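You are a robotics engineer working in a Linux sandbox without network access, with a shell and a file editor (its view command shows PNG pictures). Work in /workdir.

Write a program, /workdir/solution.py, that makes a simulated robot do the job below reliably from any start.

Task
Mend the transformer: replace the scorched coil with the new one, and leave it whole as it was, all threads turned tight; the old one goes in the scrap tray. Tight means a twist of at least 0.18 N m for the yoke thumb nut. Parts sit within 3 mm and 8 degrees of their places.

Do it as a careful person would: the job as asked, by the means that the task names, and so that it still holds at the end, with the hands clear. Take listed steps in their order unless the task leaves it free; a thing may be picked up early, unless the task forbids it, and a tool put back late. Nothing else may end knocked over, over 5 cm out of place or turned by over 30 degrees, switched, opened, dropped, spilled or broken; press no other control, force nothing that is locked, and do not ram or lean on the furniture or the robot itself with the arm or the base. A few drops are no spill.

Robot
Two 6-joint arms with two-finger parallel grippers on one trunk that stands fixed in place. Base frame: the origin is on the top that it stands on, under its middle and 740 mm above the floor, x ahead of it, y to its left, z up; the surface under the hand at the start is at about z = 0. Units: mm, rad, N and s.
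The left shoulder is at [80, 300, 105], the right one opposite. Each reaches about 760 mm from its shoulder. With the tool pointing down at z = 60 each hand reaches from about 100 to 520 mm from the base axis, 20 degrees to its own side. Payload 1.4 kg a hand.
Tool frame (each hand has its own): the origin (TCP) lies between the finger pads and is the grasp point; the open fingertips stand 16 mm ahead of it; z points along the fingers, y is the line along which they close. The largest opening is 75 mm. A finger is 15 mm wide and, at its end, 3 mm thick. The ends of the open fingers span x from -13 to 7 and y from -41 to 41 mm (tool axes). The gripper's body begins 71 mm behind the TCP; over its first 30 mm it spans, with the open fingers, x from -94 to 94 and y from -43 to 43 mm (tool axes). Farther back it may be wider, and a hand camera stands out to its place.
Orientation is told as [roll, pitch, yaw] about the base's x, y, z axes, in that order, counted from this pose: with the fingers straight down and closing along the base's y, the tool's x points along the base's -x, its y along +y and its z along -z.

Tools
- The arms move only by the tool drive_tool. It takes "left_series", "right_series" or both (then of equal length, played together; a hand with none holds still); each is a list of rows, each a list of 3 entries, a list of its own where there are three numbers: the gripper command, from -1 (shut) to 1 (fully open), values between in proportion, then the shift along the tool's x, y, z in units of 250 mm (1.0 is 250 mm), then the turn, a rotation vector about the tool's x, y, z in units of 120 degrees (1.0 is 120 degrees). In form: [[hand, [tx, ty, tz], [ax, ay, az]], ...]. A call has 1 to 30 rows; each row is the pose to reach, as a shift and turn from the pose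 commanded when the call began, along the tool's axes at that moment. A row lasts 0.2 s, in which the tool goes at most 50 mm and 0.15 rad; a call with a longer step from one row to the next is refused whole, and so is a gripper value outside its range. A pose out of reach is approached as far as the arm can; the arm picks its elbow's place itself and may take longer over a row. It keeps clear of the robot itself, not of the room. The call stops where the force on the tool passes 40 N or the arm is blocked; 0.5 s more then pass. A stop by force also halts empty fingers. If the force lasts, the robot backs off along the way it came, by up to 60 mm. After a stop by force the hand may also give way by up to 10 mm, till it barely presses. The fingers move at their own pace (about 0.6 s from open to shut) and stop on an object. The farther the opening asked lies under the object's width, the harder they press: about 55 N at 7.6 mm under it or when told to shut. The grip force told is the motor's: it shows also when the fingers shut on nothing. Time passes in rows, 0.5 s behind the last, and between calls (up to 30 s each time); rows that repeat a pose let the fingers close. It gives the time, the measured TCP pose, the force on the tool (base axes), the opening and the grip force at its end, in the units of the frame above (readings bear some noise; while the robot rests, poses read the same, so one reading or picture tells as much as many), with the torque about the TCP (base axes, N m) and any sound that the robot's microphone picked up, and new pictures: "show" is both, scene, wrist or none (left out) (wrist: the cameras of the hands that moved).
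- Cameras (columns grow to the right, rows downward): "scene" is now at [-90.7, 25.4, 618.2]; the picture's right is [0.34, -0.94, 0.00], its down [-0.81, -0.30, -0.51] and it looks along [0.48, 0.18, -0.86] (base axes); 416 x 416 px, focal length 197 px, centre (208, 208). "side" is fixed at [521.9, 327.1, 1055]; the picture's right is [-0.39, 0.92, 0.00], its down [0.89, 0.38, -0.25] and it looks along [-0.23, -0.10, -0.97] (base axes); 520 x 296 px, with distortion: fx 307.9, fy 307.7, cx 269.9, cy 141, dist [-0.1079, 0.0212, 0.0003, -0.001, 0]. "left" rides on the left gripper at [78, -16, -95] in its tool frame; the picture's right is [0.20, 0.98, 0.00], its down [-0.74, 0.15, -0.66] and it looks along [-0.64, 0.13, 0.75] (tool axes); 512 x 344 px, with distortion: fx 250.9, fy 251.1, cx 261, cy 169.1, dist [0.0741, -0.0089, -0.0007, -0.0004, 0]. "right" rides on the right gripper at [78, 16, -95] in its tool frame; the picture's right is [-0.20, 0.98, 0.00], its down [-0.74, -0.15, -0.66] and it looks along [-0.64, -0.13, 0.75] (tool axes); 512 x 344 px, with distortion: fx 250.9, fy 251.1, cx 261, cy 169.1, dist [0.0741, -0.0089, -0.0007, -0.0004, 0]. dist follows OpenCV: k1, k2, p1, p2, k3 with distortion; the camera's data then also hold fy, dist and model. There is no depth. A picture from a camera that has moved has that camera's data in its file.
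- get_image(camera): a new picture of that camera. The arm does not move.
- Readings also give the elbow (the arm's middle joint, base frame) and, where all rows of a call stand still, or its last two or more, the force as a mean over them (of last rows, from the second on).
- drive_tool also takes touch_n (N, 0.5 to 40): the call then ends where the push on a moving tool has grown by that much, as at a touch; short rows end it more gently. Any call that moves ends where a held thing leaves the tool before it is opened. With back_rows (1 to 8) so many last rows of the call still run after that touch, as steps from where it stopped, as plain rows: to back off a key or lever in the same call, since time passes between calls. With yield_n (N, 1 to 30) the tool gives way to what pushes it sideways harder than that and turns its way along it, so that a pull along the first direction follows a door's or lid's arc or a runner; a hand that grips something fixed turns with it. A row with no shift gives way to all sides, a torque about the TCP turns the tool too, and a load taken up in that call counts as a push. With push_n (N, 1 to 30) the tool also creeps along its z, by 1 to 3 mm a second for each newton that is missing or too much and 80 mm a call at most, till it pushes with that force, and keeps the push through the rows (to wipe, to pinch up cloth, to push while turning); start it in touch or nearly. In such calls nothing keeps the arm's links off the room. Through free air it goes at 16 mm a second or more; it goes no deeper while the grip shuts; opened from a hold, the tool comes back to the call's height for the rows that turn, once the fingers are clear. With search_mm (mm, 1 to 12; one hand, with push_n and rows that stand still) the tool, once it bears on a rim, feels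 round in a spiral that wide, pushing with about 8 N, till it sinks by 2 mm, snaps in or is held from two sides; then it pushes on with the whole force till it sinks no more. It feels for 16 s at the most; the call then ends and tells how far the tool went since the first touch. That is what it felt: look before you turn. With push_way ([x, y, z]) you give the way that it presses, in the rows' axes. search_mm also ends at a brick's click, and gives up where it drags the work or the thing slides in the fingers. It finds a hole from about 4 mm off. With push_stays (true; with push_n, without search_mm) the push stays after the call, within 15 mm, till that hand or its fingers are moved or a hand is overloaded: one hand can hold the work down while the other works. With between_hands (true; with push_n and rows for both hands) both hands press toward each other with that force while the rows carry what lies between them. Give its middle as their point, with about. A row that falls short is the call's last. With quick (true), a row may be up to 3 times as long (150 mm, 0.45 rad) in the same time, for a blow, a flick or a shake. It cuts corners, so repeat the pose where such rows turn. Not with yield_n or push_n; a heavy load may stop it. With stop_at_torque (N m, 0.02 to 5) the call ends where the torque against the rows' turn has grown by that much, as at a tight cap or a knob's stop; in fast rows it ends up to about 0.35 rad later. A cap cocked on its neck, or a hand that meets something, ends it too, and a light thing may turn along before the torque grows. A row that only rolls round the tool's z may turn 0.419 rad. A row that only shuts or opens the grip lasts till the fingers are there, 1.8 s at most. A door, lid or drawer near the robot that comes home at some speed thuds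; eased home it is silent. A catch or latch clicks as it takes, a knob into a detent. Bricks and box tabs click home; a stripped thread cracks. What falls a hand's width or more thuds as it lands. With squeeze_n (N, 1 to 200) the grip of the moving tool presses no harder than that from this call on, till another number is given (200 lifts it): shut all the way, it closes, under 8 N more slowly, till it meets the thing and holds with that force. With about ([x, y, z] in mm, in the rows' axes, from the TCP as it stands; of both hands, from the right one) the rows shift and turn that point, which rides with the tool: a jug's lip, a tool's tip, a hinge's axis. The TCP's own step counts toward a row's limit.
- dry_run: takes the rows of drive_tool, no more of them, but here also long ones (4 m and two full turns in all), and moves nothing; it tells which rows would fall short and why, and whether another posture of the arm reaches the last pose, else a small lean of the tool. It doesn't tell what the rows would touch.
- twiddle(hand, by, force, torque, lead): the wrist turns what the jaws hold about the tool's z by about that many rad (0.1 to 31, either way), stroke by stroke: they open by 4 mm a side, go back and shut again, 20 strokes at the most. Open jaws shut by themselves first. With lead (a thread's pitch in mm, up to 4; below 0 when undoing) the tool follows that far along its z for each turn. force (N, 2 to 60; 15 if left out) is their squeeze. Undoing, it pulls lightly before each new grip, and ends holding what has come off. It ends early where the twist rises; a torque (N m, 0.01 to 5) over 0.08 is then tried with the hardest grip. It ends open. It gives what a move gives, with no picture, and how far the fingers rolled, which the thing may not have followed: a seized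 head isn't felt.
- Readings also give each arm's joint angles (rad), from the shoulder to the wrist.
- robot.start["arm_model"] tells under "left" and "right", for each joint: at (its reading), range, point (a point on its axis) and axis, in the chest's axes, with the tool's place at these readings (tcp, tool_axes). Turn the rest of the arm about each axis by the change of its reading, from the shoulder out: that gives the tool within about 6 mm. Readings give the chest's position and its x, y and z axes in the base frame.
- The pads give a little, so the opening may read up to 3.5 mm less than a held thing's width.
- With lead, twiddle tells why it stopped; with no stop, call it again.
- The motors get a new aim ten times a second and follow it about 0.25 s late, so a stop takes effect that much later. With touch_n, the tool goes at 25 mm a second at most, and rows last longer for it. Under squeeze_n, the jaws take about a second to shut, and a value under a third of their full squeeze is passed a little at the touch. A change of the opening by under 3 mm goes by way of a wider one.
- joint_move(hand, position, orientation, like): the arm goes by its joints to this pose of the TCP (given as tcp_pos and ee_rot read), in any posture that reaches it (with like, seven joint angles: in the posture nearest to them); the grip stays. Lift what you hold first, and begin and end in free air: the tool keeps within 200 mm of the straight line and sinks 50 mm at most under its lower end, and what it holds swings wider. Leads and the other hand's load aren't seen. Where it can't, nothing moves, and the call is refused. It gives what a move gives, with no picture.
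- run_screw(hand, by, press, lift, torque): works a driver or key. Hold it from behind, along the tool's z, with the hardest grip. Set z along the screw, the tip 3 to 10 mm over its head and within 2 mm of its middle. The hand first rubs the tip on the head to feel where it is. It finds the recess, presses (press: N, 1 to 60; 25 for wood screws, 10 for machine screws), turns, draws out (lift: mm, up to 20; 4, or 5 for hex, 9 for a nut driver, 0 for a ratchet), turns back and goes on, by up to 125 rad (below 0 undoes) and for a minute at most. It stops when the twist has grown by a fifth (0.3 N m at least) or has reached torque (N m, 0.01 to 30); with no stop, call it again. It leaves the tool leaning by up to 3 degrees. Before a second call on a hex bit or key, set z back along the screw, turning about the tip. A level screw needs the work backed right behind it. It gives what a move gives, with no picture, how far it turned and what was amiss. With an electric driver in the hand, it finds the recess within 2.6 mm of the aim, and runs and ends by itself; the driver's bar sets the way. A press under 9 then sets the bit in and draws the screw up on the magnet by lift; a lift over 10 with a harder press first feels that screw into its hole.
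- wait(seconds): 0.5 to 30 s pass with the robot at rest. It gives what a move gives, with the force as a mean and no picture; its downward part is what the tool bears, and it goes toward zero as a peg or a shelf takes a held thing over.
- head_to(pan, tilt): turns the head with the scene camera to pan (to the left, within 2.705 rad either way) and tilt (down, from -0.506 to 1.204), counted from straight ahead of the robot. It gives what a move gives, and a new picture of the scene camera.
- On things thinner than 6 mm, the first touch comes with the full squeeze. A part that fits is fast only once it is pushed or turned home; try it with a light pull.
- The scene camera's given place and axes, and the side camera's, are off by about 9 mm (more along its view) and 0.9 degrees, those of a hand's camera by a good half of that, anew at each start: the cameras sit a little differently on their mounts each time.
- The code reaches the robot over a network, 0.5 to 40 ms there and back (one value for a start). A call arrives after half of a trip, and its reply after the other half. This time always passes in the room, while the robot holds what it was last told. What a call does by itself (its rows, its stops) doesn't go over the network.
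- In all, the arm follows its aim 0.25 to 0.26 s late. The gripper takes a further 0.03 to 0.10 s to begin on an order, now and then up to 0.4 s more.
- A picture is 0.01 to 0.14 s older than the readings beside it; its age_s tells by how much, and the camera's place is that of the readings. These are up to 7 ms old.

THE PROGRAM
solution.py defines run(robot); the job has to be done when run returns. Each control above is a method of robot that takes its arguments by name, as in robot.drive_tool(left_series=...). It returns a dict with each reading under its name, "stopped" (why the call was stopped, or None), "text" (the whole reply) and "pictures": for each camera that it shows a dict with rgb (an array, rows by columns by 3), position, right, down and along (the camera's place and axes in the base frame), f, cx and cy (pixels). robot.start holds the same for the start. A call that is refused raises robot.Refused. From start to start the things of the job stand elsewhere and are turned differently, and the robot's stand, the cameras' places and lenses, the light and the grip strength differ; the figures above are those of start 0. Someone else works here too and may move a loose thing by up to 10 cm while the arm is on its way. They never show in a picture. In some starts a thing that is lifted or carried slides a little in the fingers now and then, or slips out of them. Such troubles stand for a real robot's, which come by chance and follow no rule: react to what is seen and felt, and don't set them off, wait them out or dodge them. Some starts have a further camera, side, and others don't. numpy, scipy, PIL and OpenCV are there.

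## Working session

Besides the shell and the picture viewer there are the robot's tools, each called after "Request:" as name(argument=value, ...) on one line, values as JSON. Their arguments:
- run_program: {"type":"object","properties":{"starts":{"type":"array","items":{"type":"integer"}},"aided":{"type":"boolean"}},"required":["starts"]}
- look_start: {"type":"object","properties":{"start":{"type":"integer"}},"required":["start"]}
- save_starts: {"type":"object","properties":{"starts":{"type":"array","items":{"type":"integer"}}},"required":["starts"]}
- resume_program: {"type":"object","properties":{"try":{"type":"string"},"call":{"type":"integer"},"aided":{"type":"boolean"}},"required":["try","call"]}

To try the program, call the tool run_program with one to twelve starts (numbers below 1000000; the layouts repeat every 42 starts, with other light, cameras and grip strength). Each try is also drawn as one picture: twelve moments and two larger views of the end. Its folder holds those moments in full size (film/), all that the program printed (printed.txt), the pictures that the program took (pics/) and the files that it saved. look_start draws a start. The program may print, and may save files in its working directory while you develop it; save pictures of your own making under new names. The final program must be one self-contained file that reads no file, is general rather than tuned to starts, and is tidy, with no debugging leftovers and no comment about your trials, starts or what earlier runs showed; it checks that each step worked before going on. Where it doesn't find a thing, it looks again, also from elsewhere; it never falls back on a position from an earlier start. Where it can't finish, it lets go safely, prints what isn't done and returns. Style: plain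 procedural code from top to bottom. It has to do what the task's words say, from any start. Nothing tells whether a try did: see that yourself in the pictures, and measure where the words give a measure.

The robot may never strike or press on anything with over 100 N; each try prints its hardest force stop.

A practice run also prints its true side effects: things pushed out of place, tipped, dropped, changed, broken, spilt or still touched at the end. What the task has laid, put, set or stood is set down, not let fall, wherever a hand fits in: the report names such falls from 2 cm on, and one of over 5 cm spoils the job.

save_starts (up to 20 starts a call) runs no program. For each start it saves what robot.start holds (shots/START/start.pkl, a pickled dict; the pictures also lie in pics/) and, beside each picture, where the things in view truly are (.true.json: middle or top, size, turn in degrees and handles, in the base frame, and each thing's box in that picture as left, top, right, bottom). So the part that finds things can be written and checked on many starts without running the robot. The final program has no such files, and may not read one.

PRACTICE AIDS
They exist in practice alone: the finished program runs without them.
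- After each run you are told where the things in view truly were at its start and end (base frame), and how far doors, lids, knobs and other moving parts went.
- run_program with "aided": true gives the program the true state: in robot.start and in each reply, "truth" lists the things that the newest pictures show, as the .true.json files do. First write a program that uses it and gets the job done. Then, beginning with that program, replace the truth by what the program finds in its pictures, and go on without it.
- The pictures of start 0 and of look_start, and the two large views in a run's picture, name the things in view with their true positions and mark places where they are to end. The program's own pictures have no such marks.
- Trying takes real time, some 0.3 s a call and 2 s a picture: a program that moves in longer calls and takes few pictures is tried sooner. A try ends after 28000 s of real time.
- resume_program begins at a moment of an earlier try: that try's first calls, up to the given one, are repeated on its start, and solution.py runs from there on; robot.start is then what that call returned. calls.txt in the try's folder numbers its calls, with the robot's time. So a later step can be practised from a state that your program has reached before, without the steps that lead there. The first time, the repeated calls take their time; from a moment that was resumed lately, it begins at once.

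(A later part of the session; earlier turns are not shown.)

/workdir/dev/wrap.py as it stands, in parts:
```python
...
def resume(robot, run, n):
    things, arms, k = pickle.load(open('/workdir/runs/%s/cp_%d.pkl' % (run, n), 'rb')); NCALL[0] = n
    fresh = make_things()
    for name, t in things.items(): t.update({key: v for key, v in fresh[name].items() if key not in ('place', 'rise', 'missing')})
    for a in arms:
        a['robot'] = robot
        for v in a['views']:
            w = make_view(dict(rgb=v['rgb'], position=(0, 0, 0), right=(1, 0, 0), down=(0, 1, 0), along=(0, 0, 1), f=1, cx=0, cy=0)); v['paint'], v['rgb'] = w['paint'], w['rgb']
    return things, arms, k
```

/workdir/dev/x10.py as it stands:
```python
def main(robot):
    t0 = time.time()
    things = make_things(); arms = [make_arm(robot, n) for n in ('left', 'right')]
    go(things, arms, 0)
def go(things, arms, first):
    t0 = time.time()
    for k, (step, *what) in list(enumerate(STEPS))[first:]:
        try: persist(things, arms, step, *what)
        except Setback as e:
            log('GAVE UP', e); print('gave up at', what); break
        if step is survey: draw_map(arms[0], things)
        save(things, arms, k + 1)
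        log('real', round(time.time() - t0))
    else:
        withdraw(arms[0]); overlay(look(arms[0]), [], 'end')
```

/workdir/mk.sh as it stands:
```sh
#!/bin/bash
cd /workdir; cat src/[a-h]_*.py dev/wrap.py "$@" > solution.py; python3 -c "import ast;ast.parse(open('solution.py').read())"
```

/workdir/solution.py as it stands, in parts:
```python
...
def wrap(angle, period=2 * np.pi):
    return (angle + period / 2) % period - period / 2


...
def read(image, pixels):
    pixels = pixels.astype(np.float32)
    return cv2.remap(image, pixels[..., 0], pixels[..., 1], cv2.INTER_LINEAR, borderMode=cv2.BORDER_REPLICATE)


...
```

```bash
cd /workdir && cat src/f_*.py src/g_*.py
```

```text
# ---------------------------------------------------------------- finding things with a hand's camera

HAND_DOUBT = np.array([3, 3, 3, 0.012, 0.012, 0.012])  # how far a hand may be from where it is believed to be
PLANE = np.mgrid[-300:900:5, -900:900:5, 0:1].transpose(1, 2, 3, 0)[:, :, 0].astype(float)


def place_camera(arm, view):
    """Note where the camera was for this picture, by what is now known of the arm, and what it held before it."""
    view["hand"] = forward(arm, view["joints"] + arm["offset"])[0]
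    view["camera"] = view["hand"] @ arm["mount"]
    view["fingers"] = [(fingers(round(view["gap"]), 1.5), inv(arm["mount"]))]
    return view


def look(arm):
    view = make_view(drive(arm, [arm["aim"]], show="wrist")["pictures"][arm["name"]])
    view.update(joints=arm["joints"], gap=arm["gap"])
    return place_camera(arm, view)


def in_the_way(view, others):
    back = inv(view["camera"])
    return view["fingers"] + [(body, back @ place) for body, place in others]


def locate(view, body, guess, own, hand, others):
    """Fit a shape near `guess`, given the likely errors of its own pose and of the hand's."""
    spread = np.c_[np.diag(own), adjoint(inv(guess) @ view["hand"] @ pose((-20, 0, -50))) * hand]
    spread = np.linalg.cholesky(spread @ spread.T + 1e-10 * np.eye(6))
    guess, others = inv(view["camera"]) @ guess, in_the_way(view, others)
    seen, found, information = fine_fit(view, body, rough_fit(view, body, guess, others, spread), others, spread, guess)
    return view["camera"] @ seen, found, information


def patches(view, thing):
    """The places over the bench where the picture has most of a thing's paints."""
    ahead = carry(inv(view["camera"]), PLANE + UP * thing["mark"][2])
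    pixels = project(view, ahead)
    shown = within(view, pixels) & (norm(ahead[..., :2], axis=-1) < 1.5 * ahead[..., 2])
    share = cv2.GaussianBlur(read(view["paint"][thing["paints"]].sum(0), pixels) * shown, (0, 0), thing["spot"] / 5)
    peaks = (share == cv2.dilate(share, np.ones((7, 7)))) & (share > 0.04)
    return PLANE[peaks][np.argsort(-share[peaks])[:8]]


def floors(things, view, thing, patch):
    """Where a thing may lie that shows at this patch: on the bench or, after a fall, on top of the transformer."""
    camera, core = view["camera"][:3, 3], things["transformer"]
    places = [patch + (camera - patch - UP * thing["mark"][2]) * height / (camera[2] - thing["mark"][2])
              for height in ((COIL_SEAT, LEG_TOP, STRAP_TOP) if thing["fallen"] else ())]
    return [patch] + [place for place in places if np.all(np.abs(carry(inv(core["place"]), place)[:2]) < (100, 35))]


def spot(things, view, thing, doubt):
    """Search a whole picture for a thing. Gives how sure that is, and the fit."""
    body, others = body_of(things, thing), surroundings(things, thing)
    back, hiding = inv(view["camera"]), in_the_way(view, others)
    twins = [place_of(things, twin) for twin in things.values() if twin is not thing
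             and twin["solids"] is thing["solids"] and not twin["missing"]]
    places = [place for patch in patches(view, thing) for place in floors(things, view, thing, patch)]
    own = np.r_[[thing["spot"] / 3 + 3] * 2, (5, 0.15, 0.15) if thing["fallen"] else (0, 0, 0), 0.15]
    best = (0.0, None, None)
    for roll in thing["rests"] if thing["fallen"] else [0]:
        rest = lying(thing, roll) if roll else pose(np.multiply(thing["mark"], (-1, -1, 0)))
        yaws = np.arange(0, 2 * np.pi / (1 if 0 < roll < 3 else thing["turns"]) - 0.01, np.pi / 9)
        guesses = sorted((flat(*place, yaw) @ rest for place in places for yaw in yaws),
                         key=lambda guess: -match(view, body, back @ guess, hiding))
        for guess in guesses[:3] + [guess @ flat(0, 0, 0, np.pi) for guess in guesses[:1] if thing["turns"] == 1]:
            place, found, information = locate(view, body, guess, own, HAND_DOUBT * doubt, others)
            sure = found * match(view, body, back @ place, hiding)
            log('   spot', thing['name'], round(roll, 1), show(place), round(found, 2), round(sure, 2))
            plausible = lowest(body, place) > -6 * doubt and (thing["fallen"] or lean_of(place) < 0.15)
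            if sure > best[0] and plausible and all(apart(place, twin) > 18 for twin in twins):
                best = (sure, place, information)
    return best


def calibrate_camera(arm, views):
    """Find how the camera sits on its mount, from the outline of the open fingers."""
    guess, spread = inv(arm["mount"]), adjoint(arm["mount"]) * (3, 3, 6, 0.005, 0.005, 0.005)
    fits = []
    for view in views:
        body = fingers(round(view["gap"], 1))
        fits.append(fine_fit(view, body, rough_fit(view, body, guess, [], spread), [], spread, guess))
    best = sorted(fits, key=lambda fit: -fit[1])[:3]
    log('fingers', np.array([f[1] for f in fits]), six(twist_of(best[0][0] @ arm['mount'])))
    if best[1][1] > 0.5:
        arm["mount"] = inv(guess @ twist(np.median([twist_of(inv(guess) @ fit[0]) for fit in best], axis=0)))


def learn_offsets(arm, view, place, information):
    """Refine the joints' reading errors from where the arm's landmark is seen: one step of a Kalman filter.
    Its state is those errors and the landmark's x, y and yaw. Gives the landmark's corrected place."""
    if arm["anchor"] is None:
        arm["anchor"] = flat(place[0, 3], place[1, 3], 0, yaw_of(place))
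        arm["doubt"] = block_diag(arm["doubt"][:6, :6], np.diag(np.square([50, 50, 0.3])))
    anchor, tcp, from_hand = arm["anchor"], view["hand"][:3, 3], inv(view["hand"]) @ place
    error = anchor @ inv(place)
    miss = np.r_[carry(error, tcp) - tcp, turn_of(error[:3, :3])]
    slope = np.c_[forward(arm, view["joints"] + arm["offset"])[1], -np.eye(6)[:, :2],
                  -np.r_[np.cross(UP, tcp - anchor[:3, 3]), UP]]
    lever = adjoint(pose(-tcp) @ place)
    noise = np.diag(np.square([0.8] * 3 + [0.006] * 3)) + 4 * lever @ inv(information + 1e-3 * np.eye(6)) @ lever.T
    doubt = arm["doubt"] + np.diag(np.square([0.0005] * 6 + [0.1, 0.1, 0.001]))
    weight = inv(slope @ doubt @ slope.T + noise)
    if miss @ weight @ miss > 60:
        arm["anchor"] = None
        return place
    step = doubt @ slope.T @ weight @ miss
    arm["doubt"] = doubt - doubt @ slope.T @ weight @ slope @ doubt
    arm["offset"] = arm["offset"] + step[:6]
    arm["anchor"] = flat(anchor[0, 3] + step[6], anchor[1, 3] + step[7], 0, yaw_of(anchor) + step[8])
    arm["pose"] = forward(arm, arm["joints"] + arm["offset"])[0]
    return place_camera(arm, view)["hand"] @ from_hand


def follow_load(things, arm, view):
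    """Correct by a picture how the hand's load sits in the fingers, in which it may slide and swivel."""
    load, others = arm["load"], in_the_way(view, surroundings(things))
    body, first, last = load["thing"]["body"], inv(arm["mount"]) @ load["seized"], inv(arm["mount"]) @ load["in_hand"]
    spread = adjoint(inv(load["seized"])) * (1.2, 0.7, 4, 0.012, 0.05, 0.012)
    seen, found, _ = fine_fit(view, body, rough_fit(view, body, last, others, spread), others, spread, first)
    log('  load', round(found, 2), 'slid', six(twist_of(arm['mount'] @ seen @ inv(load["seized"]))))
    if found > 0.45:
        load["in_hand"] = arm["mount"] @ seen


def watch(things, arm, thing, doubt=1.0):
    """Take a picture, and correct by it the place of this thing and how the hand's load sits in the fingers."""
    view, load = look(arm), arm["load"]
    thing = things["transformer"] if mounted(thing) else thing
    body, others = body_of(things, thing), surroundings(things, thing)
    held = [(load["thing"]["body"], arm["pose"] @ load["in_hand"])] if load else []
    swivel = 0.5 / body["size"][0]
    own = np.r_[1, 1, (1, swivel, swivel) if thing["fallen"] else (0, 0, 0), swivel] * doubt ** 2
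    place, found, information = locate(view, body, thing["place"], own, HAND_DOUBT * doubt, others + held)
    log('  watch', thing['name'], round(found, 2), show(place), arm['offset'] * 1000)
    shown = [(body, place)]
    if found < 0.52:
        overlay(view, shown, 'lost')
        thing["missing"] = True
        raise Setback(f"the {thing['name']} isn't where it was")
    thing["place"] = place
    if load:
        follow_load(things, arm, view)
        shown.append((load['thing']['body'], arm["pose"] @ load["in_hand"]))
        log('     on thing', six(twist_of(inv(place) @ arm["pose"] @ load["in_hand"])))
    overlay(view, shown, 'watch')
    if thing["name"] == arm["landmark"] and not thing["fallen"] and not (load and load["thing"]["name"] == "yoke"):
        place = learn_offsets(arm, view, place, information)
    thing["place"] = place if thing["name"] == "transformer" else settled(thing, place)
    return view


def seen_on_seat(things, view, part, rise):
    """Where a part shows on the transformer, counted from its seat; None if it isn't seated at about this rise."""
    seat = things["transformer"]["place"] @ part["seat"]
    place, found, _ = locate(view, part["body"], lifted(seat, rise), (1.5, 1.5, 2.5, 0.02, 0.02, 0.03),
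                             np.zeros(6), surroundings(things, part))
    on = inv(seat) @ place
    log('  on seat', part['name'], round(found, 2), six(twist_of(on)))
    seated = found > 0.5 and norm(on[:2, 3]) < 3 and abs(on[2, 3] - rise) < 3 and lean_of(on) < 0.07
    return on if seated else None


def note_seated(things, arm, part, doubt):
    """Look whether a loose part is on its leg or its studs, and note it there if so."""
    rise = part.get("thread", 0.0)
    on = seen_on_seat(things, watch(things, arm, things["transformer"], doubt), part, rise)
    if on is not None:
        play = flat(on[0, 3], on[1, 3], 0, yaw_of(on)) if part["turns"] == 4 else np.eye(4)
        part.update(place=None, rise=rise, play=play, missing=False, fallen=False)
    return on is not None


def lookout(arm, way, yaw):
    """A pose close to the arm's base from which the camera overlooks the bench."""
    return aloft(arm, leaned(arm, pose(arm["base"] + heading(way) * 140) @ gripping(165, yaw), 0.15))


def withdraw(arm):
    travel(arm, lookout(arm, 0, 0))


def sweep(arm):
    """Draw the hand in, and take pictures of the bench all round the arm."""
    inward, grip = -np.sign(arm["base"][1]), arm["grip"]
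    if not arm["views"]:
        set_gap(arm, 10)
    travel(arm, lookout(arm, azimuth(arm, arm["pose"]), yaw_of(arm["pose"][:3, :3] @ DOWN_AXES)))
    arm["grip"], views = grip, []
    for way, yaw in ((0.3, -1.2), (0.3, -0.45), (0.3, 0.3), (0.9, 0.9), (1.3, 1.6)):
        travel(arm, lookout(arm, way * inward, yaw * inward))
        views.append(look(arm))
    if not arm["views"]:
        calibrate_camera(arm, views)
    arm["views"] += views
    return views


def pick_out(things, arm, thing, views):
    """Look for a thing in these pictures of the arm, and note its place. Tells whether it was found."""
    doubt = 2 if arm["landmark"] else 4
    sightings = [(*spot(things, place_camera(arm, view), thing, doubt), view) for view in views]
    sure, place, information, view = max(sightings, key=lambda sighting: sighting[0])
    log('pick out', thing['name'], arm['name'], np.array([s[0] for s in sightings]), place is not None and show(place))
    if place is not None: overlay(view, [(body_of(things, thing), place)], 'spot_' + thing['name'][:4].strip())
    if sure < 0.25:
        return False
    if arm["landmark"] in (None, thing["name"]) and not thing["fallen"]:
        arm.update(landmark=thing["name"], anchor=None)
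        place = learn_offsets(arm, view, place, information)
    thing.update(place=settled(thing, place), missing=False)
    return True


def refresh(things, arm):
    for view in arm["views"]:
        place_camera(arm, view)
    update_map(arm, things)


def look_round(things, arm, thing):
    """Look for a thing from round about where it last was."""
    way = azimuth(arm, thing["place"])
    for back, yaw in ((30, 0), (130, 0), (60, 1.2), (60, -1.2)):
        reach = np.clip(radius(arm, thing["place"]) - back, 140, 330)
        travel(arm, aloft(arm, pose(arm["base"] + heading(way) * reach) @ gripping(165, way + yaw)))
        if pick_out(things, arm, thing, [look(arm)]):
            return True
    return False


def search(things, arms, thing):
    """Look for a thing all over the bench, with one arm after the other."""
    for arm in arms:
        found = pick_out(things, arm, thing, sweep(arm))
        refresh(things, arm)
        withdraw(arm)
        if found:
            return
    raise Setback(f"the {thing['name']} is nowhere to be seen")


def survey(things, arms):
    """Find the things, put the arm that is nearer to the transformer first, and learn its reading errors."""
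    core = things["transformer"]
    search(things, arms, core)
    arms.sort(key=lambda arm: radius(arm, core["place"]))
    arm = arms[0]
    if arm["landmark"] is None:
        search(things, [arm], core)
    for along, yaw in ((0, 0), (70, 1.2), (-70, -1.2)):
        over = core["place"] @ pose((along, 0, 0))
        yaw += azimuth(arm, over)
        travel(arm, aloft(arm, flat(*(over[:2, 3] - 25 * heading(yaw)[:2])) @ gripping(165, yaw)))
        if along == 0 and not pick_out(things, arm, core, [look(arm)]):
            raise Setback("the transformer isn't where it was")
        arm["views"].append(watch(things, arm, core, 2.5))
    for name in ("tray", "new coil"):
        if not pick_out(things, arm, things[name], arm["views"]):
            withdraw(arm)
            search(things, arms[::-1], things[name])
    refresh(things, arm)


# ---------------------------------------------------------------- choosing grips and places

def opening(part):
    return min(75, part["width"] + 22)


def scraping(room, hand, gap):
    """How close the fingers and the rest of the hand come to the bench and the things on it."""
    cost = 0.0
    for points, margin in ((fingers(gap)["edges"][::6, :3], 3.5), (HAND[HAND[:, 2] < -40], 8.0)):
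        points = carry(hand, points)
        cost += np.clip(1 - np.minimum(clearance(room, points), points[:, 2]) / margin, 0, 3).sum() * margin / 4
    return cost


def awkwardness(arm, room, part, hand, rise):
    """How cramped and how far out of reach a pose of the hand is, together with the one `rise` above it."""
    return sum(crowding(arm, hand_points(arm, place)) + scraping(room, place, opening(part))
               + 100 * max(0, 0.045 - posture(arm, place)[1]) for place in (hand, lifted(hand, rise)))


def goals(things, arm, part, where):
    """The poses in which a part may end on the transformer or in the tray."""
    if where == "transformer":
        return turnings(things[where]["place"] @ lifted(part["seat"], part.get("thread", 0)), part["turns"])
    tray = things[where]["place"]
    return turnings(pose(UP * TRAY_FLOOR - heading(azimuth(arm, tray)) * 10) @ tray, 12)


def best_goal(things, arm, part, where, grasp):
    """The handiest of those poses with this grasp, and its cost. All else being equal, the part isn't turned."""
    room, rise = surroundings(things, part), part["entry"] + 6 if where == "transformer" else 10
    return min(((awkwardness(arm, room, part, goal @ grasp, rise) + 0.3 * (k > 0), goal)
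                for k, goal in enumerate(goals(things, arm, part, where))), key=lambda choice: choice[0])


def askew(arm, hand):
    return abs(wrap(yaw_of(hand[:3, :3] @ DOWN_AXES) - azimuth(arm, hand)))


def plan_grasp(things, arm, part, where):
    """The tool's pose on a part that suits both its present place and the one it is to go to."""
    place, room, choices = place_of(things, part), surroundings(things, part), []
    for tilt in np.arange(-0.3, 0.85 if where == "bench" and not mounted(part) else 0.45, 0.1):
        later = 0 if where == "bench" else best_goal(things, arm, part, where, gripping(part["grip"], 0, tilt))[0]
        for grasp in [turned @ gripping(part["grip"], 0, tilt) for turned in turnings(np.eye(4), part["turns"])]:
            now = awkwardness(arm, room, part, place @ grasp, part["entry"] + 6 if mounted(part) else 25)
            choices.append((now + later + 4 * abs(tilt) + 0.15 * askew(arm, place @ grasp), grasp))
    cost, grasp = min(choices, key=lambda choice: choice[0])
    log('grasp', part['name'], where, round(cost, 2), 'yaw', round(yaw_of(grasp[:3, :3] @ DOWN_AXES), 2), 'tilt', round(np.arccos(-grasp[2, 2]), 2))
    return grasp


def plan_righting(things, arm, part):
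    """For a part that has toppled: a grasp, and the roll nearest to upright at which it can then be set down."""
    place, room, choices = part["place"], surroundings(things, part), []
    roll = np.arctan2(place[2, 1], place[2, 2])
    long = part["body"]["size"][0] > 35
    for side in np.arange(0, 2 * np.pi - 0.01, np.pi / 2 if long else 0.1):
        for yaw in (0, np.pi) if long else (-np.pi / 2, np.pi / 2):
            grasp = rolled(part, side) @ gripping(part["grip"] + 6 * long, yaw)
            slant = np.arccos(np.clip(-(place @ grasp)[2, 2], -1, 1))
            if slant > 0.9:
                continue
            now = awkwardness(arm, room, part, place @ grasp, 25) + slant + 0.15 * askew(arm, place @ grasp)
            for left in np.linspace(0, roll, 25):
                hand = lying(part, left) @ grasp
                if hand[2, 2] < -0.5 and scraping([], hand, part["width"] + 4) < 0.3:
                    choices.append((now + 6 * max(0, abs(left) - 0.2), grasp, left))
                    break
    if not choices:
        raise Setback(f"the {part['name']} lies so that it can't be gripped")
    cost, grasp, left = min(choices, key=lambda choice: choice[0])
    log('righting', part['name'], round(cost, 2), 'roll', round(roll, 2), '->', round(left, 2), 'hand', show(place @ grasp @ pose(axes=DOWN_AXES)))
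    return grasp, left


def free_place(things, arm, user):
    """A free place on the bench for the arm's load, from which the arm `user` can take it again."""
    load, room = arm["load"], surroundings(things)
    part, rest = load["thing"], lying(load["thing"], load["roll"])
    half_x, half_y = part["body"]["size"][:2] + 12
    foot = np.array([(x, y, 5) for x in np.linspace(-half_x, half_x, 2 + int(half_x / 15)) for y in (-half_y, half_y)])
    grasp, choices = rest @ load["grasp"], []
    for reach in range(170, 400, 20):
        for way in np.arange(-1.7, 1.7, 0.08):
            middle = pose(user["base"] + heading(way) * reach)
            later = crowding(user, hand_points(user, middle @ gripping(part["grip"], way))) if user is not arm else 0
            for yaw in (-1.6, -1.1, -0.55, 0, 0.55, 1.1, 1.6):
                place = middle @ flat(0, 0, 0, azimuth(arm, middle) + yaw - yaw_of(grasp[:3, :3] @ DOWN_AXES))
                hand, feet = hand_points(arm, place @ grasp), carry(place, foot)
                cost = (crowding(arm, hand) + 2 * crowding(user, feet) + later + 0.15 * abs(yaw)
                        + np.sum(np.clip(1 - clearance(room, np.vstack([hand, feet])) / 45, 0, 2) ** 2)
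                        + apart(place, things["transformer"]["place"]) / 1500
                        + max(0, radius(arm, place) - 300) / 200 + max(0, reach - 300) / 200)
                choices.append((cost, place))
    choices.sort(key=lambda choice: choice[0])
    for cost, place in choices[:600]:
        if in_reach(arm, place @ grasp, lifted(place @ grasp, 25)) and not behind_trunk(user, place):
            log('free place', part['name'], round(cost, 2), show(place))
            return place @ rest
    raise Setback(f"there is no free place for the {part['name']}")


def behind_trunk(arm, place):
    """Whether the arm would come close to the robot's trunk in reaching for this place."""
    return min(norm(point) for point in np.linspace(arm["base"][:2], place[:2, 3], 30)) < 105


def plan_strokes(things, arm, nut):
    """The least tilt of the hand that gives long strokes on a nut, and the yaws between which they run."""
    place = things["transformer"]["place"] @ lifted(nut["seat"], THREAD + nut["entry"] + 3)
    best = (0.0, 0.0, 0.0)
    for tilt in np.arange(0, 0.56, 0.08):
        low = None
        for yaw in azimuth(arm, place) - yaw_of(place) + np.linspace(-1.85, 1.85, 21):
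            if in_reach(arm, place @ gripping(nut["grip"], yaw, tilt)):
                low = yaw if low is None else low
                best = max(best, (tilt, low, yaw), key=lambda strokes: round(strokes[2] - strokes[1], 2))
            else:
                low = None
        if best[2] - best[1] > 2.5:
            break
    log('strokes', np.array(best), 'radius', round(radius(arm, place)))
    if best[2] - best[1] < 0.7:
        raise Setback(f"the {nut['name']} is out of reach")
    return best
```

```bash
cd /workdir && cat src/h_*.py; cat dev/off.py dev/lay.py
```

```text
# ---------------------------------------------------------------- turning the nuts

TIGHT = 0.35  # the twist to which a nut is turned, N m as read, the wrist's friction included


def approach(things, arm, part, grasp):
    """Bring the open fingers round a part, looking at it on the way."""
    planned = place_of(things, part)
    hand, arm["grip"] = planned @ grasp, opening(part) / 37.5 - 1
    travel(arm, aloft(arm, hand @ pose(-UP * np.clip(SAFE_HEIGHT - hand[2, 3], 0, 130))))
    for height, doubt in ((part["body"]["size"][2] + 24 - part["grip"] + 8 * part["fallen"], 2.5), (0, 1), (0, 1)):
        watch(things, arm, part, doubt)
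        if apart(place_of(things, part), planned) > 40:
            raise Setback(f"the {part['name']} has been moved")
        alike = turnings(place_of(things, part), 180 if "thread" in part and part["fallen"] else part["turns"])
        place = max(alike, key=lambda turned: turned[:3, 0] @ planned[:3, 0])
        if not mounted(part):
            part["place"] = place
        move(arm, lifted(place @ grasp, height))


def check_grip(arm, part):
    if not -5.5 < arm["gap"] - part["width"] < 3:
        raise Setback(f"the fingers have missed the {part['name']}")


def stroke(things, arm, nut, yaws, rises, tilt, gap, spin=0.37, **options):
    """Set the fingers to `gap`, then turn the hand about a nut's stud."""
    seat = things["transformer"]["place"] @ nut["seat"]
    count = max(1, int(np.ceil(abs(yaws[1] - yaws[0]) / spin)))
    postures = [posture(arm, eased(arm, seat @ gripping(nut["grip"] + rise, yaw, tilt)))[0]
                for yaw, rise in np.linspace(*zip(yaws, rises), count + 1)[1:]]
    drive(arm, [arm["aim"]] + lead(arm, postures), gap, quick=True, **options)
    if arm["stopped"] and "stop_at_torque" not in options:
        raise Setback(f"the {nut['name']} doesn't turn: {arm['stopped']}")
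    if gap == 0:
        check_grip(arm, nut)


def comes_free(things, arm, nut, grasp):
    """Pull lightly at the nut in the fingers, and tell whether it comes along."""
    hand, height = place_of(things, nut) @ grasp, arm["pose"][2, 3]
    move(arm, lifted(hand, 8), 4, free=False)
    log('  pull', round(arm["pose"][2, 3] - height, 1))
    if arm["pose"][2, 3] - height > 4:
        return True
    move(arm, hand, 4, free=False)
    return False


def unscrew(things, arm, nut):
    """Turn a nut off its thread. Gives the grasp in which the fingers then hold it."""
    tilt, low, high = plan_strokes(things, arm, nut)
    approach(things, arm, nut, gripping(nut["grip"], low, tilt))
    gain, grasp = (high - low) / (2 * np.pi) * PITCH, gripping(nut["grip"], high, tilt)
    for count in range(int(2 * THREAD / gain)):
        rises = (nut["rise"], min(nut["rise"] + gain, THREAD))
        stroke(things, arm, nut, (low, high), rises, tilt, 0)
        nut["rise"] = rises[1]
        if nut["rise"] == THREAD and comes_free(things, arm, nut, grasp):
            return grasp
        if count % 4 == 0:
            watch(things, arm, nut)
        stroke(things, arm, nut, (high, low), (nut["rise"],) * 2, tilt, 42)
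    raise Setback(f"the {nut['name']} doesn't come off")


def follow_nut(things, arm, nut):
    """Look at a nut that is being turned down, and note it if it has stayed higher than was reckoned."""
    view = watch(things, arm, nut)
    on = seen_on_seat(things, view, nut, nut["rise"])
    on = seen_on_seat(things, view, nut, THREAD) if on is None else on
    if on is not None and on[2, 3] > nut["rise"] + 1.8:
        nut["rise"] = min(THREAD, on[2, 3] - 0.5)


def turn_tight(things, arm, nut, yaw, tilt):
    """Turn a seated nut on in small steps till the twist is reached. Tells whether it was."""
    watch(things, arm, nut)
    move(arm, place_of(things, nut) @ gripping(nut["grip"], yaw, tilt))
    set_gap(arm, 0)
    check_grip(arm, nut)
    twists = [0.0]
    for step in range(16):
        stroke(things, arm, nut, (yaw, yaw - 0.035 * (step + 1)), (nut["rise"],) * 2, tilt, None, 1.0)
        twists.append(arm["torque"][2])
        if np.mean(twists[-2:]) > TIGHT:
            log('TIGHT', np.array(twists))
            return True
    log('NOT TIGHT', np.array(twists))
    stroke(things, arm, nut, (yaw - 0.56, yaw), (nut["rise"],) * 2, tilt, 42)
    return False


def tighten(things, arm, nut):
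    """Turn a nut down its stud and tight."""
    tilt, low, high = plan_strokes(things, arm, nut)
    approach(things, arm, nut, gripping(nut["grip"], high, tilt))
    gain = (high - low) / (2 * np.pi) * PITCH
    for count in range(int(2 * THREAD / gain)):
        press = 3 if nut["rise"] > THREAD - PITCH else 0
        rises = (nut["rise"] - press, max(0, nut["rise"] - gain) - press)
        spin = 0.37 if nut["rise"] - gain > PITCH else 0.135
        stroke(things, arm, nut, (high, low), rises, tilt, 0, spin, stop_at_torque=0.25)
        stopped, yaw = arm["stopped"], low
        if stopped:
            hand, midway = inv(place_of(things, nut)) @ arm["pose"], (low + high) / 2
            yaw = midway + wrap(yaw_of(hand[:3, :3] @ DOWN_AXES) - midway)
            relax(arm)
        nut["rise"] = max(0, nut["rise"] - gain * (high - yaw) / (high - low))
        if count % 4 == 3 or stopped:
            follow_nut(things, arm, nut)
        if stopped and nut["rise"] > 2.5:
            stroke(things, arm, nut, (yaw, high), (nut["rise"],) * 2, tilt, 0)
            continue
        stroke(things, arm, nut, (yaw, high), (nut["rise"],) * 2, tilt, 42)
        if stopped and turn_tight(things, arm, nut, high, tilt):
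            nut["rise"] = 0.0
            relax(arm)
            set_gap(arm, 45)
            move(arm, lifted(arm["pose"], 22), free=False)
            return
    raise Setback(f"the {nut['name']} doesn't get tight")


# ---------------------------------------------------------------- taking and putting

def toppled(part):
    return not mounted(part) and lean_of(part["place"]) > 0.35


def pick_up(things, arm, part, where):
    """Take a part from the bench or off the transformer, in a grasp that suits `where` it is to go."""
    roll, miss = 0.0, np.zeros(3)
    if mounted(part) and "thread" in part:
        grasp = unscrew(things, arm, part)
    else:
        grasp, roll = plan_righting(things, arm, part) if toppled(part) else (plan_grasp(things, arm, part, where), 0)
        approach(things, arm, part, grasp)
        set_gap(arm, 0)
        check_grip(arm, part)
        miss = (inv(arm["pose"]) @ place_of(things, part) @ grasp)[:3, 3] * (1, 0, 1)
    place, seized = place_of(things, part), pose(miss) @ inv(grasp)
    rise = part["entry"] + 12 if mounted(part) else 25 if off_core(things, part) else STUD_TOP + 10 - place[2, 3]
    arm["load"] = {"thing": part, "where": where, "grasp": grasp, "roll": roll, "seized": seized, "in_hand": seized,
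                   "sag": arm["sag"]}
    part.update(place=None, rise=None, fallen=False)
    move(arm, lifted(place @ grasp, rise), 5, free=False)
    update_map(arm, things)


def let_go(arm):
    """Open the fingers round a load that stands on something, and draw them clear of it."""
    load, arm["load"] = arm["load"], None
    part, arm["sag"] = load["thing"], load["sag"]
    part.update(place=arm["pose"] @ load["in_hand"], missing=True, fallen=True)
    relax(arm)
    set_gap(arm, part["width"] + (10 if load["roll"] else 18))
    way = -arm["pose"][:3, 2] if load["roll"] else UP
    move(arm, pose(way * (part["body"]["size"][2] + 26 - part["grip"])) @ arm["pose"], free=False)


def set_down(things, arm, user):
    """Set the load down in the tray, or on a free place of the bench from which the arm `user` can take it."""
    load, tray = arm["load"], things["tray"]
    part, grasp = load["thing"], load["grasp"]
    if load["where"] == "tray":
        travel(arm, aloft(arm, best_goal(things, arm, part, "tray", grasp)[1] @ grasp))
        watch(things, arm, tray, 2.5)
        place = best_goal(things, arm, part, "tray", grasp)[1]
    else:
        place = free_place(things, arm, user)
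        travel(arm, aloft(arm, place @ grasp))
        follow_load(things, arm, look(arm))
    hand = eased(arm, place @ inv(load["in_hand"]))
    hand = lifted(hand, lowest(part["body"], place) - lowest(part["body"], hand @ load["in_hand"]))
    travel(arm, lifted(hand, 60))
    move(arm, lifted(hand, 20))
    touch_down(arm, hand)
    log('set down', part['name'], show(arm["pose"] @ load["in_hand"]), round(arm["pose"][2, 3] - hand[2, 3], 1))
    let_go(arm)
    if not load["roll"]:
        part.update(missing=False, fallen=False, place=flat(*part["place"][:3, 3], yaw_of(part["place"])))
        try:
            watch(things, arm, part, 1.5)
        finally:
            part["fallen"] = part["missing"]


def feel_round(arm, middle, reach, start):
    """Rub the load to and fro through the tool pose `middle`, each time in a new direction."""
    shifts = [heading(start + phase / 4) * reach * np.sin(phase) for phase in np.linspace(0, 4 * np.pi, 29)[1:]]
    follow(arm, [posture(arm, eased(arm, pose(shift) @ middle))[0] for shift in shifts], free=False)


def fit_on(things, arm):
    """Put the load on its leg or its studs."""
    load, core = arm["load"], things["transformer"]
    part, entry = load["thing"], load["thing"]["entry"]
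    seat = inv(core["place"]) @ best_goal(things, arm, part, "transformer", load["grasp"])[1]
    ends = np.outer((-1, 1), part["body"]["size"] * (1, 0, 0))

    def hand(height):
        return core["place"] @ lifted(seat, height) @ inv(load["in_hand"])

    def seen():
        """How far the load is beside its seat, and how far its higher end is above it."""
        watch(things, arm, core)
        on = inv(core["place"] @ seat) @ arm["pose"] @ load["in_hand"]
        return norm(on[:2, 3]), carry(on, ends)[:, 2].max()

    travel(arm, aloft(arm, hand(0)))
    watch(things, arm, core, 2.5)
    for attempt in range(3):
        for height in (entry + 13, entry + 7):
            move(arm, hand(height))
            watch(things, arm, core)
        middle = hand(0)
        move(arm, hand(entry - 6), 2.5, free=False)
        middle[2, 3], (beside, above) = arm["pose"][2, 3], seen()
        for k, start in enumerate((0, 0.4, 0.2, 0.6)):
            if above < entry - 2.5:
                break
            log('FEEL', k)
            feel_round(arm, lifted(middle, -3 - k), 3.5 + k, start + attempt)
            beside, above = seen()
        if above < entry - 2.5 and beside < 3.5:
            touch_down(arm, hand(0))
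            if seen()[1] < 3:
                let_go(arm)
                if note_seated(things, arm, part, 1):
                    return
                raise Setback(f"the {part['name']} hasn't stayed on its seat")
        move(arm, lifted(arm["pose"], entry + 7 - above), 5, free=False)
    raise Setback(f"the {part['name']} doesn't go on")


# ---------------------------------------------------------------- the job

def off_core(things, part):
    """Whether a part lies well clear of the transformer."""
    if mounted(part):
        return False
    points = carry(inv(things["transformer"]["place"]) @ part["place"], part["body"]["edges"][:, :3])
    return bool(np.all(np.any(np.abs(points[:, :2]) > things["transformer"]["body"]["size"][:2] + 8, axis=1)))


def is_at(things, part, where):
    if where == "transformer" or mounted(part):
        return where == "transformer" and mounted(part)
    if where == "bench":
        return off_core(things, part)
    middle = carry(inv(things["tray"]["place"]) @ part["place"], UP * part["middle"])
    return bool(np.all(np.abs(middle) < (55, 40, 40)))


def find_again(things, arms, thing):
    """Find a thing that isn't where it was, if that is so."""
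    if not thing["missing"]:
        return
    if thing["fallen"]:
        arm, seat = arms[0], things["transformer"]["place"] @ thing["seat"]
        if apart(thing["place"], seat) < 50:
            travel(arm, aloft(arm, flat(*seat[:3, 3]) @ gripping(thing["grip"], azimuth(arm, seat))))
            if note_seated(things, arm, thing, 2.5):
                return
    arm = min(arms, key=lambda arm: radius(arm, thing["place"]) - 200 * (arm is arms[0]))
    if not look_round(things, arm, thing):
        withdraw(arm)
        search(things, arms, thing)


def take(things, arms, part, where):
    """Pick a part up. One that lies awkwardly is first put in a handy place, by the arm that is nearer to it."""
    arm = arms[0]
    far = not mounted(part) and (radius(arm, part["place"]) > 420 or behind_trunk(arm, part["place"]))
    if far:
        arm = min(arms, key=lambda arm: radius(arm, part["place"]))
    if arm is not arms[0]:
        withdraw(arms[0])
        if arm["landmark"] != part["name"]:
            search(things, [arm], part)
    refresh(things, arm)
    pick_up(things, arm, part, "bench" if far or toppled(part) else where)


def bring(things, arms, name, where):
    """Bring a part to the bench, the tray or the transformer."""
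    part = things[name]
    for _ in range(8):
        if not any(arm["load"] for arm in arms):
            find_again(things, arms, part)
            if is_at(things, part, where):
                return
            take(things, arms, part, where)
        arm = arms[0] if arms[0]["load"] else arms[1]
        if arm["load"]["where"] == "transformer":
            fit_on(things, arm)
        else:
            set_down(things, arm, arms[0])
        if arm is not arms[0]:
            withdraw(arm)
        update_map(arms[0], things)
    raise Setback(f"the {name} doesn't get to the {where}")


def screw_down(things, arms, name):
    bring(things, arms, name, "transformer")
    tighten(things, arms[0], things[name])


def back_off(arms):
    """After a setback: empty fingers open, and a hand that is low rises."""
    for arm in arms:
        if arm["views"]:
            relax(arm)
            if not arm["load"]:
                set_gap(arm, max(arm["gap"] + 18, 45))
            rise = SAFE_HEIGHT - underside(arm, arm["pose"])
            if rise > 10:
                move(arm, lifted(arm["pose"], min(60, rise)), free=False)


def persist(things, arms, step, *what):
    """Do a step, trying it again after a setback."""
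    for attempt in range(8):
        try:
            if attempt:
                back_off(arms)
                find_again(things, arms, things["transformer"])
                find_again(things, arms, things["tray"])
            log('STEP', step.__name__, what)
            return step(things, arms, *what)
        except Setback as setback:
            print(f"Setback: {setback}.")
            log('SETBACK', setback)
    raise Setback("it went wrong again and again")


STEPS = [(survey,), (bring, "first nut", "bench"), (bring, "second nut", "bench"), (bring, "yoke", "bench"),
         (bring, "old coil", "tray"), (bring, "new coil", "transformer"), (bring, "yoke", "transformer"),
         (screw_down, "first nut"), (screw_down, "second nut")]
import pickle,sys,time,glob,os,types
sys.path.insert(0,'/workdir/dev')
for f in sorted(glob.glob('/workdir/src/[a-h]_*.py')): exec(compile(open(f).read(),f,'exec'))
np.set_printoptions(precision=2,suppress=True,linewidth=200)
import lay
ST=lay.ST
def start_of(s): return pickle.load(open(f'/workdir/shots/{s}/start.pkl','rb'))
def arms_of(st):
    r=types.SimpleNamespace(start=st); return [make_arm(r,n) for n in('left','right')]
def tp(t): return flat(*t['centre'][:2],t['foot_top_z'][0],np.radians(t['yaw']))
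def show(m): return '(%.1f %.1f %.1f | yaw %.1f lean %.1f)' % (*m[:3, 3], np.degrees(yaw_of(m)), np.degrees(lean_of(m)))
def six(v): return '[%.1f %.1f %.1f | %.1f %.1f %.1f]' % (*v[:3], *np.degrees(v[3:]))
def log(*a): pass
def overlay(*a): pass
def draw(view,items,k=1,gam=0.7):
    im=cv2.resize((255*(view['rgb'][:,:,::-1]/255.)**gam).astype(np.uint8),None,fx=k,fy=k,interpolation=cv2.INTER_CUBIC)
    back=inv(view['camera'])
    for (body,place),col in zip(items,[(0,255,255),(255,0,255),(255,255,0),(0,255,0)]*3):
        others=view.get('fingers',[])+[(b,back@p) for b,p in items if p is not place]
        uv=(project(view,carry(back@place,outline(view,body,back@place,others)[0]))+.5)*k-.5
        for u in uv: cv2.circle(im,(int(round(u[0]*4)),int(round(u[1]*4))),3,col,-1,cv2.LINE_AA,2)
    return im
def grid(ims,cols,out='/workdir/dev/m.png'):
    H=max(i.shape[0] for i in ims);W=max(i.shape[1] for i in ims)
    ims=[cv2.copyMakeBorder(i,0,H-i.shape[0],0,W-i.shape[1],0) for i in ims]
    while len(ims)%cols: ims.append(ims[0]*0)
    cv2.imwrite(out,np.vstack([np.hstack(ims[i:i+cols]) for i in range(0,len(ims),cols)]))
import json,glob,pickle,numpy as np
def truth(s):
    th={}
    for f in glob.glob(f'/workdir/shots/{s}/pics/*.true.json'):
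        for t in json.load(open(f))['things']:
            if 'centre' in t: th[(t['name'],tuple(t['centre']))]=t
    o={}
    for (n,c),t in sorted(th.items()): o.setdefault(n,[]).append(t)
    return o
ST=[s for s in range(42) if s!=23]
if __name__=='__main__':
  for s in ST:
    t=truth(s); o='%2d '%s
    for h,b in(('L',np.array([60,300])),('R',np.array([60,-300]))):
        r=lambda x:int(np.linalg.norm(np.array(x['centre'][:2])-b))
        o+=h+' nuts %3d %3d yoke %3d old %3d new %3d tray %3d | '%(*[r(x) for x in t['yoke thumb nut']],r(t['core yoke'][0]),r(t['scorched coil'][0]),r(t['new coil'][0]),r(t['scrap tray'][0]))
    c=t['transformer core'][0]
    d=np.array(c['centre'][:2])-[60,300]
    print(o, 'yaw-rel L %d'%((c['yaw']-np.degrees(np.arctan2(d[1],d[0]))+180)%360-180))
```

```bash
cd /workdir && python3 - <<'E'
s=open('dev/wrap.py').read()
s=s.replace("if key not in ('place', 'rise', 'missing')})","if key not in ('place', 'rise', 'missing', 'fallen', 'play')})")
open('dev/wrap.py','w').write(s)
E
cat > dev/names.py <<'E'
import ast,builtins,sys
src=open(sys.argv[1] if len(sys.argv)>1 else 'solution.py').read()
t=ast.parse(src)
import symtable
st=symtable.symtable(src,'s','exec')
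top={s.get_name() for s in st.get_symbols() if s.is_assigned() or s.is_imported() or s.is_namespace()}
used=set()
def walk(tb):
    for s in tb.get_symbols():
        if s.is_global() and s.is_referenced() or (tb is st and s.is_referenced()):
            used.add(s.get_name())
            if s.get_name() not in top and not hasattr(builtins,s.get_name()): print('UNDEFINED',tb.get_name(),s.get_name())
        if tb is not st and s.is_local() and not s.is_referenced() and not s.get_name().startswith(('_','.')) and not any(s.get_name() in c.get_identifiers() for c in tb.get_children()): print('unused local',tb.get_name(),s.get_name())
    for c in tb.get_children(): walk(c)
walk(st)
print('unused top',sorted(top-used))
for i,l in enumerate(src.split('\n')):
    if len(l)>120 and len(sys.argv)>2: print('long',i+1)
E
./mk.sh dev/x10.py && python3 dev/names.py
```

```text
unused local box x
unused local box y
unused local box half_x
unused local box half_y
unused local box low
unused local box high
unused local drum x
unused local drum y
unused local drum rings
unused local moved axes
unused local fingers side
unused local fingers rings
unused local fingers z
unused local fingers inner
unused local fingers outer
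unused local body_of without
unused local surroundings without
unused local turnings place
unused local fine_fit points
unused local in_the_way back
unused local floors camera
unused local floors core
unused local pick_out doubt
unused local free_place half_y
unused local stroke tilt
unused local stroke seat
unused local feel_round middle
unused local feel_round reach
unused local feel_round start
unused local truth name
unused local draw_map things
unused local draw_map marks
unused local main robot
unused local main t0
unused top ['COPPER', 'checkpoint', 'restore', 'resume', 'run', 'sight', 'true_flat']
```

Request:
run_program(starts=[3,7], aided=true)

```text
start 3: the program ran to its end; ended at 687 s after 327 calls; force stops 0; side effects: none; picture: runs/020_start3/film.png
truly, at the start (base frame, mm): transformer core middle [226.0, 134.0, 57.0], turned -124.0 degrees; red transformer coil middle [248.0, 167.0, 55.0], turned -124.0 degrees; new coil middle [205.0, -59.0, 22.0], turned 130.0 degrees; core yoke middle [226.0, 134.0, 91.0], turned -124.0 degrees; yoke thumb nut middle [275.0, 207.0, 111.0], turned -124.0 degrees; yoke thumb nut middle [177.0, 61.0, 111.0], turned -124.0 degrees; scorched coil middle [204.0, 102.0, 55.0], turned -124.0 degrees; scrap tray top [458.0, 215.0, 4.0], turned -138.0 degrees; scrap tray middle [458.0, 215.0, 20.0], turned -138.0 degrees; leaflet middle [465.0, -81.0, 133.0], turned -145.0 degrees
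truly, at the end (base frame, mm): transformer core middle [226.0, 134.0, 57.0], turned -124.0 degrees; red transformer coil middle [247.0, 167.0, 55.0], turned -124.0 degrees; new coil middle [204.0, 102.0, 55.0], turned -34.0 degrees; core yoke middle [225.0, 134.0, 91.0], turned -124.0 degrees; yoke thumb nut middle [275.0, 207.0, 111.0], turned -85.0 degrees; yoke thumb nut middle [177.0, 61.0, 112.0], turned 85.0 degrees; scorched coil middle [450.0, 221.0, 26.0], turned 43.0 degrees; scrap tray top [458.0, 215.0, 4.0], turned -138.0 degrees; scrap tray middle [458.0, 215.0, 20.0], turned -138.0 degrees; leaflet middle [465.0, -81.0, 133.0], turned -145.0 degrees

start 7: the program ran to its end; ended at 767 s after 380 calls; force stops 0; side effects: none; picture: runs/020_start7/film.png
truly, at the start (base frame, mm): transformer core middle [294.0, 94.0, 57.0], turned -171.0 degrees; red transformer coil middle [333.0, 100.0, 55.0], turned -171.0 degrees; new coil middle [319.0, -160.0, 22.0], turned -77.0 degrees; core yoke middle [294.0, 94.0, 91.0], turned -171.0 degrees; yoke thumb nut middle [381.0, 108.0, 111.0], turned -171.0 degrees; yoke thumb nut middle [208.0, 80.0, 111.0], turned -171.0 degrees; scorched coil middle [256.0, 88.0, 55.0], turned -171.0 degrees; scrap tray top [540.0, 347.0, 4.0], turned -106.0 degrees; scrap tray middle [540.0, 347.0, 20.0], turned -106.0 degrees; marker pen middle [191.0, -417.0, 9.0], turned -155.0 degrees; leaflet middle [554.0, -8.0, 133.0], turned -126.0 degrees
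truly, at the end (base frame, mm): transformer core middle [294.0, 94.0, 57.0], turned -171.0 degrees; red transformer coil middle [333.0, 101.0, 55.0], turned -171.0 degrees; new coil middle [256.0, 87.0, 55.0], turned -81.0 degrees; core yoke middle [295.0, 95.0, 92.0], turned -170.0 degrees; yoke thumb nut middle [381.0, 108.0, 112.0], turned 47.0 degrees; yoke thumb nut middle [208.0, 80.0, 112.0], turned 49.0 degrees; scorched coil middle [543.0, 348.0, 26.0], turned 143.0 degrees; scrap tray top [540.0, 347.0, 4.0], turned -106.0 degrees; marker pen middle [191.0, -417.0, 9.0], turned -155.0 degrees; scrap tray middle [540.0, 347.0, 20.0], turned -106.0 degrees
```

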